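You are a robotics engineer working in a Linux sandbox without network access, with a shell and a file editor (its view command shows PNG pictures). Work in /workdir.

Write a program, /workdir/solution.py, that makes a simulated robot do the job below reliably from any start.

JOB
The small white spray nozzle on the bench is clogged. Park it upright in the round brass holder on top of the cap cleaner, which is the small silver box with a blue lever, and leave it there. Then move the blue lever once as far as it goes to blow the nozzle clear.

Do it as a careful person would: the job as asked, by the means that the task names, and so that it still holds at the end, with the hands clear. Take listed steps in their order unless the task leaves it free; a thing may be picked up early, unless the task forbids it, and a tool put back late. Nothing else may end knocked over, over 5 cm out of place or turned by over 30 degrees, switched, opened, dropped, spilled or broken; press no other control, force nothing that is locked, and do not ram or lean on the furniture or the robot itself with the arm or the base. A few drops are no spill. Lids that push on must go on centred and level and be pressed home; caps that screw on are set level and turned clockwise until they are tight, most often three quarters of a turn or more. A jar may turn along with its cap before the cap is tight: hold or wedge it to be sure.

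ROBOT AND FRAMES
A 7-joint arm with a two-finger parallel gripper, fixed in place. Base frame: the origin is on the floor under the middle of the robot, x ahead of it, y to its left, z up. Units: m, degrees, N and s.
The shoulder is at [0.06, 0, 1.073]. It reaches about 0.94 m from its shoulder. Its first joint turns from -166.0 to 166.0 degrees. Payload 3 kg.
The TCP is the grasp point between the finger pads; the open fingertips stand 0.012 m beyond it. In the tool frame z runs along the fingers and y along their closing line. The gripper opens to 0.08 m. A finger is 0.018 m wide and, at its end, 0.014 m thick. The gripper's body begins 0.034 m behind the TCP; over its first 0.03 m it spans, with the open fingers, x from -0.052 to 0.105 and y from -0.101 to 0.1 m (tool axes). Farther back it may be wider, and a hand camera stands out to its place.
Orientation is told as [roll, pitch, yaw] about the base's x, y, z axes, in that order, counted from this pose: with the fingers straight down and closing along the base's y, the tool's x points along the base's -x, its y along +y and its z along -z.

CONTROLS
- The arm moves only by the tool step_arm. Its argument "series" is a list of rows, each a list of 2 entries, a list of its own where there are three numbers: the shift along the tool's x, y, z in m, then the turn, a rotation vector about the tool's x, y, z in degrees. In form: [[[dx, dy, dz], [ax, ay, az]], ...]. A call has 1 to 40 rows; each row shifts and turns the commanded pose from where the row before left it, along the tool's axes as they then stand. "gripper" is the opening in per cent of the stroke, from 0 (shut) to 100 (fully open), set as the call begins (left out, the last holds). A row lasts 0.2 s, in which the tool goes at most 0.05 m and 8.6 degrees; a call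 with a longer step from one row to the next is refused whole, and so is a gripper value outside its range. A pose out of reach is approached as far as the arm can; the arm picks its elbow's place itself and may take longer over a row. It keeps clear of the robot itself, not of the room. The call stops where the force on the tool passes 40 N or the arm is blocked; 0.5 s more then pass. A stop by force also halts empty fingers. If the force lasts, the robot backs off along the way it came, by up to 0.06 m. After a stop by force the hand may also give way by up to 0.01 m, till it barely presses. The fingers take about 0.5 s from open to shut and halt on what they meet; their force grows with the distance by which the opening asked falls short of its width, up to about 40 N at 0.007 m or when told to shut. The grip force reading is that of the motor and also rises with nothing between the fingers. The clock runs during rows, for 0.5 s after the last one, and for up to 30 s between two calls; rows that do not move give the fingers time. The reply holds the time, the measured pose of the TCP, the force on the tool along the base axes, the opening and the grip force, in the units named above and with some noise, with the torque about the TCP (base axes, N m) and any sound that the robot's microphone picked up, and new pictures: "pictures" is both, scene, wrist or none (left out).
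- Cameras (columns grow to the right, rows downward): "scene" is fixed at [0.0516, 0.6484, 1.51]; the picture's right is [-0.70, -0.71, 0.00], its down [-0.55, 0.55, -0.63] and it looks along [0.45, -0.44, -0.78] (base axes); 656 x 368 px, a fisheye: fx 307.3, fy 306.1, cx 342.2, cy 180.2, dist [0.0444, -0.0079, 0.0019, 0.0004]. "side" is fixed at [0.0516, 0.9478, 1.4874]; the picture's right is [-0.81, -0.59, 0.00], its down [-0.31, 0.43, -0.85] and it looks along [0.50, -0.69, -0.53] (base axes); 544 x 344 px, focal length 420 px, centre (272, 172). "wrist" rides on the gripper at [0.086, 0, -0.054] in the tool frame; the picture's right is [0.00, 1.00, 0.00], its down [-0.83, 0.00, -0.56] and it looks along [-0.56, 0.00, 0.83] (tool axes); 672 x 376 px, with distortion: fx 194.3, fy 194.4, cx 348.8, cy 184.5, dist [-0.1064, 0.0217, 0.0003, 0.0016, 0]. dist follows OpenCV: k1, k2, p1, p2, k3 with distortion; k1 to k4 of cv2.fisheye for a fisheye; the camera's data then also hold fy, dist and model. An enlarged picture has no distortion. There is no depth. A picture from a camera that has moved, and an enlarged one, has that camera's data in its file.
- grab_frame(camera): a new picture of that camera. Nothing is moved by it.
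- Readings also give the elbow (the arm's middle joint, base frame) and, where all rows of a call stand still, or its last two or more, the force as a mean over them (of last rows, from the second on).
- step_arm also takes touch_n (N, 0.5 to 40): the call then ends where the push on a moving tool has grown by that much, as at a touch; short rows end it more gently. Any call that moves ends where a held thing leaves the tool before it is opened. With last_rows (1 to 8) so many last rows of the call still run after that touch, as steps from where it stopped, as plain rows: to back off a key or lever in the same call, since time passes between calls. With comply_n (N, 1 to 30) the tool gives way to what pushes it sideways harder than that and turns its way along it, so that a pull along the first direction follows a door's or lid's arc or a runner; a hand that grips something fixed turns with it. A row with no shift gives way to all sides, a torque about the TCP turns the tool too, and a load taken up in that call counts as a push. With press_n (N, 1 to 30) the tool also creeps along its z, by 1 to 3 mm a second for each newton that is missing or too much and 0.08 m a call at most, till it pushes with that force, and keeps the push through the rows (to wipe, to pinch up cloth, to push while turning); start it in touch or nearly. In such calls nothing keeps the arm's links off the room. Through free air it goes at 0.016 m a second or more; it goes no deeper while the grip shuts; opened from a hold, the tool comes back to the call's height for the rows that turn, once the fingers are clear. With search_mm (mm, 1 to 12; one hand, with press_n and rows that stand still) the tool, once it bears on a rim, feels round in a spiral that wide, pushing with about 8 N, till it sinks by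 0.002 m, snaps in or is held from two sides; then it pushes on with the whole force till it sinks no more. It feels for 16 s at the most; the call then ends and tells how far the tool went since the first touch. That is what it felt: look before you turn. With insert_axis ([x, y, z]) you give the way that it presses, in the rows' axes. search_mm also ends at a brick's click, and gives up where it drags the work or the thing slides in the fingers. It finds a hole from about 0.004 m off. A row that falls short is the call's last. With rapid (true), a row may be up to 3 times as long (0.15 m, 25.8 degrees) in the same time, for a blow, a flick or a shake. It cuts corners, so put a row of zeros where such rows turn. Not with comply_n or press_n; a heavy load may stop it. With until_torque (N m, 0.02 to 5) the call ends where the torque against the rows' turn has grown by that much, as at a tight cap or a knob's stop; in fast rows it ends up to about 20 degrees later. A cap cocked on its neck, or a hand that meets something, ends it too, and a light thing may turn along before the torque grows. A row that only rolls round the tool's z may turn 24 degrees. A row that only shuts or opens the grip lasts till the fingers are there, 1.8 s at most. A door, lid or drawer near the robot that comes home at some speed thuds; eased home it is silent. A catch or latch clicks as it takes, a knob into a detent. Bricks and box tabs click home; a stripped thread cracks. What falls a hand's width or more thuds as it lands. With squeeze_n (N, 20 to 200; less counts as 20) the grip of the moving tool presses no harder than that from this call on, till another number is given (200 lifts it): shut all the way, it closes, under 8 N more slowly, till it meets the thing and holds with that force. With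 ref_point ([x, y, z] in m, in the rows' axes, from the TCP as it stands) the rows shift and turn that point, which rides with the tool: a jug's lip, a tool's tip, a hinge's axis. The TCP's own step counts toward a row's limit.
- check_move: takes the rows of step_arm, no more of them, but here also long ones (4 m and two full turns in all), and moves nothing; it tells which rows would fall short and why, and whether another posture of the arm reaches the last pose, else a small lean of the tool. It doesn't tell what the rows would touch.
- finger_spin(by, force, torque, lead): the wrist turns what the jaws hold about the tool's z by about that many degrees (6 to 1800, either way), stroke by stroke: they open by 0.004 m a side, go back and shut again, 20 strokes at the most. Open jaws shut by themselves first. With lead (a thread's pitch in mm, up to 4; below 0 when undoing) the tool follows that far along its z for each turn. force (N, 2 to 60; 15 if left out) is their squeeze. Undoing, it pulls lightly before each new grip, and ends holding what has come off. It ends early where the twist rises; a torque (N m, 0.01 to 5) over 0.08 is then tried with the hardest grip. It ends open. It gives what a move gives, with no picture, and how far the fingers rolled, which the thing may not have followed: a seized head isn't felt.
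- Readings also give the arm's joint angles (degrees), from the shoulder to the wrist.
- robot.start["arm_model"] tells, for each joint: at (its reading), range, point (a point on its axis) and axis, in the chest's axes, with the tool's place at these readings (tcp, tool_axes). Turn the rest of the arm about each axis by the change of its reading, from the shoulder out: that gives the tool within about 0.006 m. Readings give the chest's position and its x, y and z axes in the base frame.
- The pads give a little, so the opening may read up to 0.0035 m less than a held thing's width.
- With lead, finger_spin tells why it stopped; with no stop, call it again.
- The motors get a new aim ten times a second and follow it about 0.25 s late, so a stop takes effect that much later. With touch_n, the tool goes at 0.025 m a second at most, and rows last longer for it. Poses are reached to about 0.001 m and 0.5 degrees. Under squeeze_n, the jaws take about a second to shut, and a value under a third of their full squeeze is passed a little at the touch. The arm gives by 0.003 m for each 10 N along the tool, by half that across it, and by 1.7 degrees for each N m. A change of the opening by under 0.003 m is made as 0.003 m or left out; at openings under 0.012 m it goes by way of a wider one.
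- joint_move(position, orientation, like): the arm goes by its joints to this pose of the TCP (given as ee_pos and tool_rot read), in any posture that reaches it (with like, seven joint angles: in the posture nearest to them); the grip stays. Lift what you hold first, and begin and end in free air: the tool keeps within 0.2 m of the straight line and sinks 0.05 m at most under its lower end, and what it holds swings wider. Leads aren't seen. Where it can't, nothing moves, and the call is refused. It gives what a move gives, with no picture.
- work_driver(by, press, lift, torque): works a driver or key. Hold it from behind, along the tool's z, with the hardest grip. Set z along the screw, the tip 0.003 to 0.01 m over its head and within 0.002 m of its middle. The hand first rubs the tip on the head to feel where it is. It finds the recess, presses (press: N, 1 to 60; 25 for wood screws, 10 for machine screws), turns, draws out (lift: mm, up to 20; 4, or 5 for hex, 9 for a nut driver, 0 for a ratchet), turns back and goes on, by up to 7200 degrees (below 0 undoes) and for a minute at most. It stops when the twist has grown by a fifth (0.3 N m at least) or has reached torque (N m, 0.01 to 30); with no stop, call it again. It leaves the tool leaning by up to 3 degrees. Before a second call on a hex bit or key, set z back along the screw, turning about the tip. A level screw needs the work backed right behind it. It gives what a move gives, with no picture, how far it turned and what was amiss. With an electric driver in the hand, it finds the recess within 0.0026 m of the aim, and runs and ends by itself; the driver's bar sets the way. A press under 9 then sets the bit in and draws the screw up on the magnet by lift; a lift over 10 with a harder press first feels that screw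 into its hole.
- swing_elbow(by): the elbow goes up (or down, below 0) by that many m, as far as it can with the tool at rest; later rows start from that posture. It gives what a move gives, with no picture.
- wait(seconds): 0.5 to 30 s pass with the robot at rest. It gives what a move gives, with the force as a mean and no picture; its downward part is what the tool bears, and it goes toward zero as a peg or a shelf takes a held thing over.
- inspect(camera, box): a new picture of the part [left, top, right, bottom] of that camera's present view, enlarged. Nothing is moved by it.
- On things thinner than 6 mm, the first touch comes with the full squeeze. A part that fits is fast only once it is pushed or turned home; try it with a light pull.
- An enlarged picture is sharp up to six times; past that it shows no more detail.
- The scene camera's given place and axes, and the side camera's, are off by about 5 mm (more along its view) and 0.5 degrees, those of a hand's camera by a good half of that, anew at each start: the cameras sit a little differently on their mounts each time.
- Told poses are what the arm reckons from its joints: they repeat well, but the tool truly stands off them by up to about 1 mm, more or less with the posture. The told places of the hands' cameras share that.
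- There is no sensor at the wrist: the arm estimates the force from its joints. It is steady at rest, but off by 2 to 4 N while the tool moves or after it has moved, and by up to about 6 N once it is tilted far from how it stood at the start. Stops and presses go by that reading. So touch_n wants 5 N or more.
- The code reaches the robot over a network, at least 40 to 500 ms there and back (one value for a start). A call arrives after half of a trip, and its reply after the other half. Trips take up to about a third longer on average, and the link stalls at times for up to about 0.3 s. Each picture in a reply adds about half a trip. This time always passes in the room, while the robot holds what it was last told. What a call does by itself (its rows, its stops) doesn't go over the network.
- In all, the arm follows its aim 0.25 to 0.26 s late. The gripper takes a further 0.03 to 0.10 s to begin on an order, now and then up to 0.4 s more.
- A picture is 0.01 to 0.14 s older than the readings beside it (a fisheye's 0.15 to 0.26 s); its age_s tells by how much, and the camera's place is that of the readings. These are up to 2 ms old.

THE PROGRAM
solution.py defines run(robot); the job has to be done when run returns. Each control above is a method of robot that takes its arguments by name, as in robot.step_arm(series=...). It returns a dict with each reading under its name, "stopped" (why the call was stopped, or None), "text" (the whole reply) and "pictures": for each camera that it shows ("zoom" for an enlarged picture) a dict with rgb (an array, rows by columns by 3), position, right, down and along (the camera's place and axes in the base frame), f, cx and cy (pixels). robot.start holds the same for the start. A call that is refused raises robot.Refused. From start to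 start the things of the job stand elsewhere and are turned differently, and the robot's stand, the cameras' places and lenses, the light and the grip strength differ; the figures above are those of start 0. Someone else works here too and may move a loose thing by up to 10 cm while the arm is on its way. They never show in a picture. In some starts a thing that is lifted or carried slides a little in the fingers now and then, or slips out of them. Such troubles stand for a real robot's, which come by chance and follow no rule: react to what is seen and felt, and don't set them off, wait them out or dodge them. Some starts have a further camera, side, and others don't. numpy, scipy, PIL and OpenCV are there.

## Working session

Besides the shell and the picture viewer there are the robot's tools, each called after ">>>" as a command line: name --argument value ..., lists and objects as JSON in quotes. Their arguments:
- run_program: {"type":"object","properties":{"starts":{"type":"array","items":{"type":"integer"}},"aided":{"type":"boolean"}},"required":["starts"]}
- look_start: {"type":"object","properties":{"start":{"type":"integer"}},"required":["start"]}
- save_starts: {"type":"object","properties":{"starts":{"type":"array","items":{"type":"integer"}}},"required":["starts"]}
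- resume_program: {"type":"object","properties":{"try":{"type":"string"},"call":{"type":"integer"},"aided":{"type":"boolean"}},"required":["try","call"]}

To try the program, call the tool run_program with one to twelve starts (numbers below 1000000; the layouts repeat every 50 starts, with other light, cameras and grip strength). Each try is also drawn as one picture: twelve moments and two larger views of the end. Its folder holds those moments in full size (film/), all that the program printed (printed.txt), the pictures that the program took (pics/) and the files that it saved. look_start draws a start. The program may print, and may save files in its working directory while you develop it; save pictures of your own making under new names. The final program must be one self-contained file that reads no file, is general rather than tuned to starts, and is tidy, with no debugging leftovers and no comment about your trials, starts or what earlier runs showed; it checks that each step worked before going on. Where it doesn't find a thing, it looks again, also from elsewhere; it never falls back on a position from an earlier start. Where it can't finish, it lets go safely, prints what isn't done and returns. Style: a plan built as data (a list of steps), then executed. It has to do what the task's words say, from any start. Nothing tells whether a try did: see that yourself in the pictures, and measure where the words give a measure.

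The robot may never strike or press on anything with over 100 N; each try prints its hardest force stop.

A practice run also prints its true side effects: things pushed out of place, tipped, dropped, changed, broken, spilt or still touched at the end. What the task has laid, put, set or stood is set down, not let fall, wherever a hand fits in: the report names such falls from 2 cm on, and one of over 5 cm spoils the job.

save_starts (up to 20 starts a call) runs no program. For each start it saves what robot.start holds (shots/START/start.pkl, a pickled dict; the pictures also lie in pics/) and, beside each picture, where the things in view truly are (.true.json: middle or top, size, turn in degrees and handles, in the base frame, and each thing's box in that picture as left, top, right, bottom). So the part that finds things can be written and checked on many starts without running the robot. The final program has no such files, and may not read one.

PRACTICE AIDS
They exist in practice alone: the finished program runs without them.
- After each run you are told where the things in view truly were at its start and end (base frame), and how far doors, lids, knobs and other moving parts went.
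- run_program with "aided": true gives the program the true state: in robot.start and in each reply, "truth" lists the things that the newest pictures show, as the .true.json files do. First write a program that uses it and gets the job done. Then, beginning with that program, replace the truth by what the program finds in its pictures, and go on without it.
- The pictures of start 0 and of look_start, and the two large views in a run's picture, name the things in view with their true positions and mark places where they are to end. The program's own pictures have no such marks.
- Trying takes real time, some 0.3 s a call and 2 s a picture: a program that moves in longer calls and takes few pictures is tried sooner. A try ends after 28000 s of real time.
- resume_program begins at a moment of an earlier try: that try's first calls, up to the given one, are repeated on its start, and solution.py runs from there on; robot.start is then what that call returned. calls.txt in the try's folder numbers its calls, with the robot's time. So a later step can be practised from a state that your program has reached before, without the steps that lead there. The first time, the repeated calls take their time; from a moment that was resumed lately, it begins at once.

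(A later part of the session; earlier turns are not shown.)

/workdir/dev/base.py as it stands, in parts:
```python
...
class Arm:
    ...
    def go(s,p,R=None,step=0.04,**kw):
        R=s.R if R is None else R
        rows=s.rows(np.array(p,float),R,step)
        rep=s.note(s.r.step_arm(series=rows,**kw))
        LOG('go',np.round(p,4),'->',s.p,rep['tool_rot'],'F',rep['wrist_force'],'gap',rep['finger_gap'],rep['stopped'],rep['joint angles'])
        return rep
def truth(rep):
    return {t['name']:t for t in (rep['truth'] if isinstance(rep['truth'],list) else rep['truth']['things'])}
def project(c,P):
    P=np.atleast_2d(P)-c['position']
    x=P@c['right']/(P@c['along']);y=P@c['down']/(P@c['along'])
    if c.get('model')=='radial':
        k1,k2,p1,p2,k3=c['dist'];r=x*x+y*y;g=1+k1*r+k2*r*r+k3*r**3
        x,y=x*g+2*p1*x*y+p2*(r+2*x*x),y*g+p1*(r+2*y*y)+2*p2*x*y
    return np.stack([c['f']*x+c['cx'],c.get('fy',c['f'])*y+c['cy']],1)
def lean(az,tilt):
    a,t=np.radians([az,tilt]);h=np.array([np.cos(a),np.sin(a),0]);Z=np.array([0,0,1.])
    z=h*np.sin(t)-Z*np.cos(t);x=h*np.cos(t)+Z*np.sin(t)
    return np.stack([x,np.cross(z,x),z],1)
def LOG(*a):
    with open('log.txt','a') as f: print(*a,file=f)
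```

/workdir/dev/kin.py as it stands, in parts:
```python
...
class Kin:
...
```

>>> run_program --starts '[22,172,19,72,122]' --aided true

```text
start 22: the program ran to its end; ended at 52 s after 37 calls; force stops 0; side effects: clogged cap tipped; picture: runs/009_start22/film.png
truly, at the start (base frame, m): clogged nozzle middle [0.533, 0.27, 0.887], turned 80.0 degrees; cap cleaner spigot top [0.438, 0.537, 0.944], turned -135.0 degrees; cap cleaner air lever middle [0.483, 0.503, 0.977], turned to -0.0 degrees (shut 0.0, open 35.0); clogged caps dish middle [0.606, 0.172, 0.888], turned -45.0 degrees
truly, at the end (base frame, m): clogged nozzle middle [0.376, 0.437, 0.887], turned 111.0 degrees; cap cleaner spigot top [0.438, 0.537, 0.944], turned -135.0 degrees; cap cleaner air lever middle [0.483, 0.503, 0.977], turned to -0.0 degrees (shut 0.0, open 35.0); clogged caps dish middle [0.606, 0.172, 0.888], turned -45.0 degrees; right aerosol bench drawer middle [0.544, 0.403, 0.747], slid to 0.0 (shut 0.0, open 0.36); compressor drain valve middle [0.801, 0.236, 0.949], turned to 0.0 degrees (shut 0.0, open 90.0); compressor switch middle [0.818, 0.28, 1.059], turned to -0.0 degrees (shut 0.0, open 50.0); ink bottle middle [0.17, 0.58, 0.947], turned -45.0 degrees
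truly, parts that move: cap cleaner air lever turns from 0 (shut) to 35 (open) degrees: -0 at the start, -0 to -0 on the way, -0 at the end; ink mixer cup slides from 0 (shut) to 5 (open) mm: -0 at the start, -0 to -0 on the way, -0 at the end; ink mixer switch turns from 0 (shut) to 50 (open) degrees: -0 at the start, -0 to -0 on the way, -0 at the end; compressor switch turns from 0 (shut) to 50 (open) degrees: -0 at the start, -0 to -0 on the way, -0 at the end; compressor drain valve turns from 0 (shut) to 90 (open) degrees: 0 at the start, 0 to 0 on the way, 0 at the end; right aerosol bench drawer slides from 0 (shut) to 360 (open) mm: 0 at the start, 0 to 0 on the way, 0 at the end

start 172: the program ran to its end; ended at 29 s after 18 calls; force stops 0; side effects: clogged cap tipped; picture: runs/009_start172/film.png
truly, at the start (base frame, m): clogged nozzle middle [0.533, 0.27, 0.887], turned 80.0 degrees; cap cleaner spigot top [0.438, 0.537, 0.944], turned -135.0 degrees; cap cleaner air lever middle [0.483, 0.503, 0.977], turned to -0.0 degrees (shut 0.0, open 35.0); clogged caps dish middle [0.606, 0.172, 0.888], turned -45.0 degrees
truly, at the end (base frame, m): clogged nozzle middle [0.293, 0.402, 0.887], turned 117.0 degrees; cap cleaner spigot top [0.438, 0.537, 0.944], turned -135.0 degrees; cap cleaner air lever middle [0.483, 0.503, 0.977], turned to -0.0 degrees (shut 0.0, open 35.0); ink bottle cap middle [0.17, 0.58, 1.021], turned -45.0 degrees; ink bottle middle [0.17, 0.58, 0.947], turned -45.0 degrees; ink bottle cap middle [0.113, 0.636, 1.021], turned -45.0 degrees; ink mixer switch middle [0.213, 0.694, 0.906], turned to -0.0 degrees (shut 0.0, open 50.0); ink bottle middle [0.113, 0.636, 0.947], turned -45.0 degrees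; ink mixer cup middle [0.297, 0.735, 0.975], slid to -0.0 (shut 0.0, open 0.005); right aerosol bench drawer middle [0.544, 0.403, 0.747], slid to 0.0 (shut 0.0, open 0.36); clogged caps dish middle [0.606, 0.172, 0.888], turned -45.0 degrees
truly, parts that move: cap cleaner air lever turns from 0 (shut) to 35 (open) degrees: -0 at the start, -0 to -0 on the way, -0 at the end; ink mixer cup slides from 0 (shut) to 5 (open) mm: -0 at the start, -0 to -0 on the way, -0 at the end; ink mixer switch turns from 0 (shut) to 50 (open) degrees: -0 at the start, -0 to -0 on the way, -0 at the end; compressor switch turns from 0 (shut) to 50 (open) degrees: -0 at the start, -0 to -0 on the way, -0 at the end; compressor drain valve turns from 0 (shut) to 90 (open) degrees: 0 at the start, 0 to 0 on the way, 0 at the end; right aerosol bench drawer slides from 0 (shut) to 360 (open) mm: 0 at the start, 0 to 0 on the way, 0 at the end

start 19: the program ran to its end; ended at 60 s after 46 calls; force stops 2, the hardest at 45 N; side effects: none; picture: runs/009_start19/film.png
truly, at the start (base frame, m): clogged nozzle middle [0.469, 0.286, 0.887], turned -99.0 degrees; cap cleaner spigot top [0.403, 0.502, 0.944], turned -135.0 degrees; cap cleaner air lever middle [0.447, 0.467, 0.977], turned to -0.0 degrees (shut 0.0, open 35.0); clogged caps dish middle [0.544, 0.163, 0.888], turned -45.0 degrees; compressor switch middle [0.782, 0.245, 1.059], turned to -0.0 degrees (shut 0.0, open 50.0); compressor drain valve middle [0.766, 0.201, 0.949], turned to 0.0 degrees (shut 0.0, open 90.0)
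truly, at the end (base frame, m): clogged nozzle middle [0.44, 0.401, 0.887], turned -26.0 degrees; cap cleaner spigot top [0.403, 0.502, 0.944], turned -135.0 degrees; cap cleaner air lever middle [0.447, 0.467, 0.977], turned to -0.0 degrees (shut 0.0, open 35.0); clogged caps dish middle [0.544, 0.163, 0.888], turned -45.0 degrees; right aerosol bench drawer middle [0.509, 0.367, 0.747], slid to 0.0 (shut 0.0, open 0.36); compressor drain valve middle [0.766, 0.201, 0.949], turned to 0.0 degrees (shut 0.0, open 90.0); compressor switch middle [0.782, 0.245, 1.059], turned to -0.0 degrees (shut 0.0, open 50.0); ink bottle middle [0.134, 0.544, 0.947], turned -45.0 degrees
truly, parts that move: cap cleaner air lever turns from 0 (shut) to 35 (open) degrees: -0 at the start, -0 to 0.1 on the way, -0 at the end; compressor switch turns from 0 (shut) to 50 (open) degrees: -0 at the start, -0 to -0 on the way, -0 at the end; compressor drain valve turns from 0 (shut) to 90 (open) degrees: 0 at the start, 0 to 0 on the way, 0 at the end; ink mixer cup slides from 0 (shut) to 5 (open) mm: -0 at the start, -0 to -0 on the way, -0 at the end; ink mixer switch turns from 0 (shut) to 50 (open) degrees: -0 at the start, -0 to -0 on the way, -0 at the end; right aerosol bench drawer slides from 0 (shut) to 360 (open) mm: 0 at the start, 0 to 0 on the way, 0 at the end

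start 72: the program ran to its end; ended at 46 s after 30 calls; force stops 0; side effects: clogged cap tipped; picture: runs/009_start72/film.png
truly, at the start (base frame, m): clogged nozzle middle [0.533, 0.27, 0.887], turned 80.0 degrees; cap cleaner spigot top [0.438, 0.537, 0.944], turned -135.0 degrees; cap cleaner air lever middle [0.483, 0.503, 0.977], turned to -0.0 degrees (shut 0.0, open 35.0); ink bottle cap middle [0.17, 0.58, 1.021], turned -45.0 degrees; clogged caps dish middle [0.606, 0.172, 0.888], turned -45.0 degrees; compressor switch middle [0.818, 0.28, 1.059], turned to -0.0 degrees (shut 0.0, open 50.0)
truly, at the end (base frame, m): clogged nozzle middle [0.402, 0.354, 0.887], turned 135.0 degrees; cap cleaner spigot top [0.438, 0.537, 0.944], turned -135.0 degrees; cap cleaner air lever middle [0.483, 0.503, 0.977], turned to -0.0 degrees (shut 0.0, open 35.0); ink bottle cap middle [0.17, 0.58, 1.021], turned -45.0 degrees; ink bottle middle [0.17, 0.58, 0.947], turned -45.0 degrees; right aerosol bench drawer middle [0.544, 0.403, 0.747], slid to 0.0 (shut 0.0, open 0.36); clogged caps dish middle [0.606, 0.172, 0.888], turned -45.0 degrees; ink mixer cup middle [0.297, 0.735, 0.975], slid to -0.0 (shut 0.0, open 0.005); ink mixer switch middle [0.213, 0.694, 0.906], turned to -0.0 degrees (shut 0.0, open 50.0); ink bottle cap middle [0.113, 0.636, 1.021], turned -45.0 degrees; ink bottle middle [0.113, 0.636, 0.947], turned -45.0 degrees
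truly, parts that move: cap cleaner air lever turns from 0 (shut) to 35 (open) degrees: -0 at the start, -0 to -0 on the way, -0 at the end; compressor switch turns from 0 (shut) to 50 (open) degrees: -0 at the start, -0 to -0 on the way, -0 at the end; ink mixer cup slides from 0 (shut) to 5 (open) mm: -0 at the start, -0 to -0 on the way, -0 at the end; ink mixer switch turns from 0 (shut) to 50 (open) degrees: -0 at the start, -0 to -0 on the way, -0 at the end; compressor drain valve turns from 0 (shut) to 90 (open) degrees: 0 at the start, 0 to 0 on the way, 0 at the end; right aerosol bench drawer slides from 0 (shut) to 360 (open) mm: 0 at the start, 0 to 0 on the way, 0 at the end

start 122: the program ran to its end; ended at 40 s after 24 calls; force stops 0; side effects: clogged cap tipped; picture: runs/009_start122/film.png
truly, at the start (base frame, m): clogged nozzle middle [0.533, 0.27, 0.887], turned 80.0 degrees; cap cleaner spigot top [0.438, 0.537, 0.944], turned -135.0 degrees; cap cleaner air lever middle [0.483, 0.503, 0.977], turned to -0.0 degrees (shut 0.0, open 35.0); clogged caps dish middle [0.606, 0.172, 0.888], turned -45.0 degrees; compressor switch middle [0.818, 0.28, 1.059], turned to -0.0 degrees (shut 0.0, open 50.0)
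truly, at the end (base frame, m): clogged nozzle middle [-0.021, 0.224, 0.053], turned -153.0 degrees; cap cleaner spigot top [0.438, 0.537, 0.944], turned -135.0 degrees; cap cleaner air lever middle [0.483, 0.503, 0.977], turned to -0.0 degrees (shut 0.0, open 35.0); clogged caps dish middle [0.606, 0.172, 0.888], turned -45.0 degrees; right aerosol bench drawer middle [0.544, 0.403, 0.747], slid to 0.0 (shut 0.0, open 0.36); ink bottle middle [0.17, 0.58, 0.947], turned -45.0 degrees; compressor drain valve middle [0.801, 0.236, 0.949], turned to 0.0 degrees (shut 0.0, open 90.0); compressor switch middle [0.818, 0.28, 1.059], turned to -0.0 degrees (shut 0.0, open 50.0); ink mixer switch middle [0.213, 0.694, 0.906], turned to -0.0 degrees (shut 0.0, open 50.0)
truly, parts that move: cap cleaner air lever turns from 0 (shut) to 35 (open) degrees: -0 at the start, -0 to -0 on the way, -0 at the end; compressor switch turns from 0 (shut) to 50 (open) degrees: -0 at the start, -0 to -0 on the way, -0 at the end; ink mixer cup slides from 0 (shut) to 5 (open) mm: -0 at the start, -0 to -0 on the way, -0 at the end; ink mixer switch turns from 0 (shut) to 50 (open) degrees: -0 at the start, -0 to -0 on the way, -0 at the end; compressor drain valve turns from 0 (shut) to 90 (open) degrees: 0 at the start, 0 to 0 on the way, 0 at the end; right aerosol bench drawer slides from 0 (shut) to 360 (open) mm: 0 at the start, 0 to 0 on the way, 0 at the end
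```

```bash
cd /workdir; for s in 22 172 19 72 122; do echo "== $s"; grep -E 'NOZ|LOST|stopped' runs/009_start$s/log.txt | sed -E 's/^go .*-> (\[[^]]*\]).*(stopped in row [0-9]*: .{20}).*/\1 \2/' | grep -vE 'NOZ (look|lift)' | cut -c1-100 | head -14; done
```

```text
== 22
NOZ grip 19.9 [0.533, 0.271, 0.888] rel [-5. -0.  9.] 80.0 0 0.0141 17.5
NOZ carry 25.6 [0.331, 0.431, 0.989] rel [-5.  0. 10.] 80.0 0 0.0141 17.0
NOZ carry 28.5 [0.473, 0.288, 0.99] rel [-5.  0.  9.] 79.0 0 0.0141 16.4
[0.331  0.4309 1.0017] stopped in row 11: the held thing left 
NOZ carry 31.4 [0.338, 0.422, 0.888] rel [-51.  11. 102.] 99.0 0 0.0111 0.1
LOST
NOZ grip 44.9 [0.338, 0.424, 0.888] rel [-5. -0.  9.] 99.0 0 0.0137 17.2
[0.338  0.4225 1.0006] stopped in row 6: the held thing left 
NOZ carry 49.7 [0.376, 0.437, 0.887] rel [ -75. -176.   87.] 111.0 90 0.0118 0.0
LOST
== 172
NOZ grip 21.1 [0.535, 0.27, 0.887] rel [-4.  1. 11.] 80.0 0 0.014 18.1
[0.332  0.431  1.0013] stopped in row 13: the held thing left 
NOZ carry 26.6 [0.292, 0.403, 0.888] rel [-95.   8.  78.] 117.0 96 0.0121 0.0
LOST
== 19
NOZ grip 20.4 [0.468, 0.286, 0.889] rel [-5. -0.  9.] -99.0 0 0.0139 20.6
[0.3669 0.3513 0.9999] stopped in row 7: the held thing left 
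NOZ carry 24.1 [0.439, 0.401, 0.888] rel [ 23. -15. 139.] -26.0 2 0.011 0.0
LOST
[0.4414 0.398  1.046 ] stopped in row 1: the force on the too
[0.4418 0.398  1.0452] stopped in row 2: the force on the too
[0.4424 0.3986 1.0439] stopped in row 2: the force on the too
NOZ grip 32.4 [0.44, 0.401, 0.887] rel [-78.  -0. 137.] -26.0 0 0.0331 0.1
[0.4418 0.3986 1.0427] stopped in row 3: the force on the too
NOZ carry 36.0 [0.44, 0.401, 0.887] rel [   4. -133.  129.] -26.0 0 0.0336 0.0
NOZ carry 38.8 [0.44, 0.401, 0.887] rel [ 64.  56. 161.] -26.0 0 0.0336 0.0
NOZ carry 41.7 [0.44, 0.401, 0.887] rel [   3. -132.  129.] -26.0 0 0.0336 0.0
NOZ carry 44.6 [0.44, 0.401, 0.887] rel [ 63.  55. 161.] -26.0 0 0.0336 0.0
NOZ carry 47.3 [0.44, 0.401, 0.887] rel [   2. -132.  129.] -26.0 0 0.0336 0.0
== 72
NOZ grip 20.5 [0.534, 0.269, 0.888] rel [-5.  1. 10.] 79.0 1 0.014 16.2
NOZ carry 26.8 [0.332, 0.431, 0.989] rel [-5.  0. 10.] 79.0 0 0.014 15.2
NOZ carry 30.6 [0.473, 0.289, 0.99] rel [-5.  1. 10.] 79.0 0 0.014 15.2
NOZ carry 33.4 [0.332, 0.43, 0.989] rel [-5.  1. 10.] 80.0 1 0.014 15.1
NOZ carry 36.5 [0.475, 0.288, 0.987] rel [-5.  1. 10.] 79.0 1 0.014 14.6
NOZ carry 39.5 [0.333, 0.43, 0.989] rel [-5.  1. 10.] 80.0 0 0.014 15.3
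NOZ carry 42.3 [0.473, 0.289, 0.989] rel [-5.  1. 10.] 100.0 0 0.0138 14.2
[0.3732 0.3892 1.0005] stopped in row 8: the held thing left 
NOZ carry 44.4 [0.402, 0.354, 0.887] rel [-44.  44. 105.] 135.0 90 0.011 0.1
LOST
== 122
NOZ grip 23.4 [0.574, 0.327, 0.889] rel [-5. -0.  9.] 71.0 0 0.0139 17.0
NOZ carry 29.5 [0.331, 0.431, 0.989] rel [-6. -1. 10.] 70.0 0 0.0139 17.4
NOZ carry 32.5 [0.472, 0.289, 0.988] rel [-6.  0. 10.] 70.0 0 0.0139 17.1
NOZ carry 35.5 [0.332, 0.431, 0.99] rel [-6. -0.  9.] 70.0 0 0.0139 18.0
[0.4389 0.3241 0.9983] stopped in row 8: the held thing left 
NOZ carry 38.1 [0.31, 0.228, 0.372] rel [-433.   34.  479.] 71.0 41 0.012 0.0
LOST
```

```bash
cd /workdir; cat dev/base.py > solution.py; cat >> solution.py <<'E'
def run(robot):
    a=Arm(robot)
    nz=np.array([0.402,0.354,0.887])
    def zoom(P,w,cam='wrist'):
        c=robot.grab_frame(camera=cam)['pictures'][cam]
        u,v=project(c,P)[0]
        z=robot.inspect(camera=cam,box=[int(u-w),int(v-w*.56),int(u+w),int(v+w*.56)])
    a.go(a.p+[0,0,.08],gripper=100)
    for az,th,h in ((25,20,.96),(-45,0,.93),(-45,30,.96),(-100,0,.93),(-160,0,.93),(-225,0,.93)):
        R=lean(az,th)
        a.go([*nz[:2],1.09],R);a.go([*nz[:2],h],R,touch_n=10);zoom(nz,56);a.go([*nz[:2],1.09],R)
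    LOG(truth(robot.grab_frame(camera='wrist'))['clogged nozzle'])
E
```

```text
(no output)
```

>>> resume_program --try "009_start72" --call 30 --aided true

```text
start 72: the program ran to its end; ended at 112 s after 32 calls; force stops 0; side effects: clogged cap tipped; picture: runs/010_start72/film.png
truly, at the start (base frame, m): clogged nozzle middle [0.533, 0.27, 0.887], turned 80.0 degrees; cap cleaner spigot top [0.438, 0.537, 0.944], turned -135.0 degrees; cap cleaner air lever middle [0.483, 0.503, 0.977], turned to -0.0 degrees (shut 0.0, open 35.0); ink bottle cap middle [0.17, 0.58, 1.021], turned -45.0 degrees; clogged caps dish middle [0.606, 0.172, 0.888], turned -45.0 degrees; compressor switch middle [0.818, 0.28, 1.059], turned to -0.0 degrees (shut 0.0, open 50.0)
truly, at the end (base frame, m): clogged nozzle middle [0.402, 0.354, 0.887], turned 135.0 degrees; cap cleaner spigot top [0.438, 0.537, 0.944], turned -135.0 degrees; cap cleaner air lever middle [0.483, 0.503, 0.977], turned to -0.0 degrees (shut 0.0, open 35.0); ink bottle cap middle [0.17, 0.58, 1.021], turned -45.0 degrees; clogged caps dish middle [0.606, 0.172, 0.888], turned -45.0 degrees; ink bottle middle [0.17, 0.58, 0.947], turned -45.0 degrees; right aerosol bench drawer middle [0.544, 0.403, 0.747], slid to 0.0 (shut 0.0, open 0.36); ink bottle cap middle [0.113, 0.636, 1.021], turned -45.0 degrees; ink mixer cup middle [0.297, 0.735, 0.975], slid to -0.0 (shut 0.0, open 0.005); compressor switch middle [0.818, 0.28, 1.059], turned to -0.0 degrees (shut 0.0, open 50.0); ink mixer switch middle [0.213, 0.694, 0.906], turned to -0.0 degrees (shut 0.0, open 50.0); ink bottle middle [0.113, 0.636, 0.947], turned -45.0 degrees; compressor drain valve middle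 [0.801, 0.236, 0.949], turned to 0.0 degrees (shut 0.0, open 90.0)
truly, parts that move: cap cleaner air lever turns from 0 (shut) to 35 (open) degrees: -0 at the start, -0 to -0 on the way, -0 at the end; compressor switch turns from 0 (shut) to 50 (open) degrees: -0 at the start, -0 to -0 on the way, -0 at the end; ink mixer cup slides from 0 (shut) to 5 (open) mm: -0 at the start, -0 to -0 on the way, -0 at the end; ink mixer switch turns from 0 (shut) to 50 (open) degrees: -0 at the start, -0 to -0 on the way, -0 at the end; compressor drain valve turns from 0 (shut) to 90 (open) degrees: 0 at the start, 0 to 0 on the way, 0 at the end; right aerosol bench drawer slides from 0 (shut) to 360 (open) mm: 0 at the start, 0 to 0 on the way, 0 at the end
```

```bash
cd /workdir; tail -1 runs/010_start72/log.txt; python3 - <<'E'
from PIL import Image
import glob
fs=sorted(glob.glob('runs/010_start72/pics/*zoom.png'))
W=Image.new('RGB',(480*3,420*2))
for k,f in enumerate(fs):
    W.paste(Image.open(f).crop((216,84,456,294)).resize((480,420),Image.LANCZOS),(480*(k%3),420*(k//3)))
W.save('pics/a.png')
E
```

```text
{'name': 'clogged nozzle', 'centre': [0.402, 0.354, 0.887], 'size': [0.015, 0.014, 0.015], 'yaw': 135.0, 'tilt': 90, 'foot_top_z': [0.878, 0.896]}
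```

View /workdir/pics/a.png

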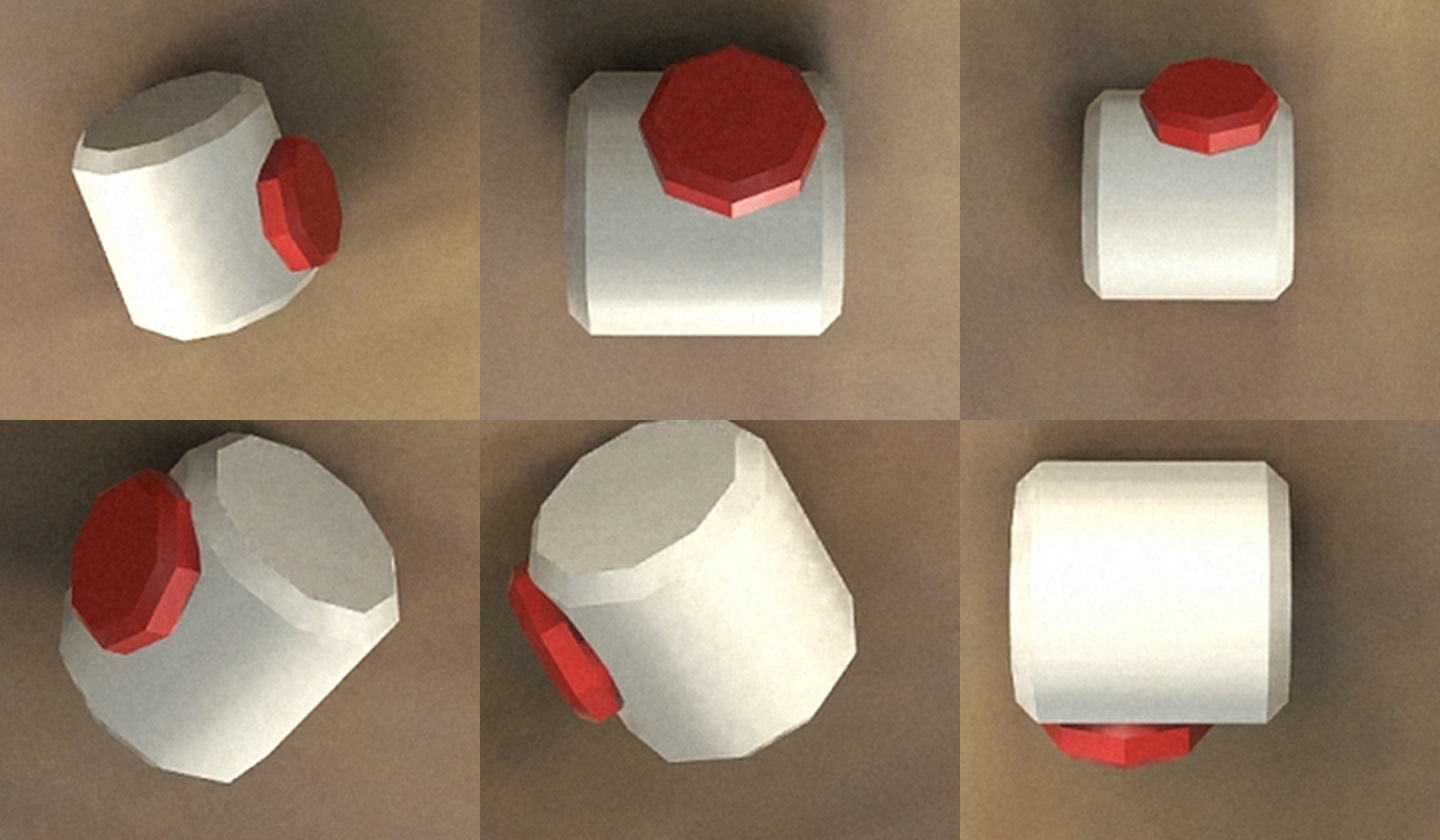

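```bash
cd /workdir; cat dev/base.py > solution.py; sed -n '/^class Kin/,/^if __name__/p' dev/kin.py | head -n -1 >> solution.py; cat >> solution.py <<'E'
def run(robot):
    a=Arm(robot);k=Kin(robot.start);Z=np.array([0,0,1.])
    T=truth(robot.start)
    sp=np.array(T['cap cleaner spigot']['top']); nz=np.array(T['clogged nozzle']['centre'])
    U=np.array(T['cap cleaner air lever']['axis']);U/=np.linalg.norm(U);V=np.cross(Z,U)
    au=np.degrees(np.arctan2(U[1],U[0]));av=au+90
    S=np.array([.06,0,0]);data=[];st=[180.,0.]
    def P(u,v,z,r):
        d=sp*[1,1,0]+u*U+v*V-S; return S+d*min(1,r/np.linalg.norm(d))+z*Z
    def mv(p,az,th,tag):
        rad=np.degrees(np.arctan2(p[1],p[0]-.06))
        az=rad+np.clip((az-rad-10+180)%360-180+10 if tag!='B' else 0,-400,400) if False else az
        n=max(1,int(abs(az-st[0])/80)+1);p0=a.p.copy();a0,t0=st
        for i in range(1,n+1):
            a.go(p0+(p-p0)*i/n,lean(a0+(az-a0)*i/n,t0+(th-t0)*i/n),pictures='wrist' if i==n else 'none')
        st[:]=az,th
        data.append((tag,a.last))
    def zoom(P,w,tag):
        c=a.last['pictures']['wrist'];u,v=project(c,P)[0]
        try: data.append((tag,robot.inspect(camera='wrist',box=[int(u-w),int(v-w*.56),int(u+w),int(v+w*.56)])))
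        except robot.Refused as e: LOG(e)
    data.append(('start',robot.start))
    p=a.p.copy();rad=np.degrees(np.arctan2(p[1],p[0]-.06))
    for d in (-60,40,140): mv(p,rad+180+d,0,'spin')
    for u in (.33,.11,-.11,-.33): mv(P(u,-.17,1.2,.62),av+180,0,'A')
    for u in (-.27,-.09,.09,.27):
        p=P(u,-.03,1.2,.7);rad=np.degrees(np.arctan2(p[1],p[0]-.06))
        mv(p,min(av,rad-5)+360,20,'B')
        if abs(u)<.1: zoom(sp,75,'holderB')
    mv(P(-.03,-.03,1.1,.8),au+48+360,30,'H');zoom(sp,75,'holder');zoom(a.p,112,'fingers')
    t=truth(a.last).get('clogged nozzle')
    rad=np.degrees(np.arctan2(nz[1],nz[0]-.06));e=(nz-S)*[1,1,0];e/=np.linalg.norm(e)
    mv(a.p*[1,1,0]+1.14*Z,st[0],st[1],'up')
    mv(nz*[1,1,0]+1.14*Z-.03*e,rad+360-30,20,'N');zoom(nz,56,'nozzle')
    mv(nz*[1,1,0]+1.14*Z-.08*e,rad+270,0,'N');zoom(nz,56,'nozzle')
    mv(nz*[1,1,0]+1.14*Z-.10*e,rad+180,0,'N');zoom(nz,56,'nozzle');zoom(a.p,112,'fingers')
    pickle.dump(data,open('data.pkl','wb'))
E
```

```text
(no output)
```

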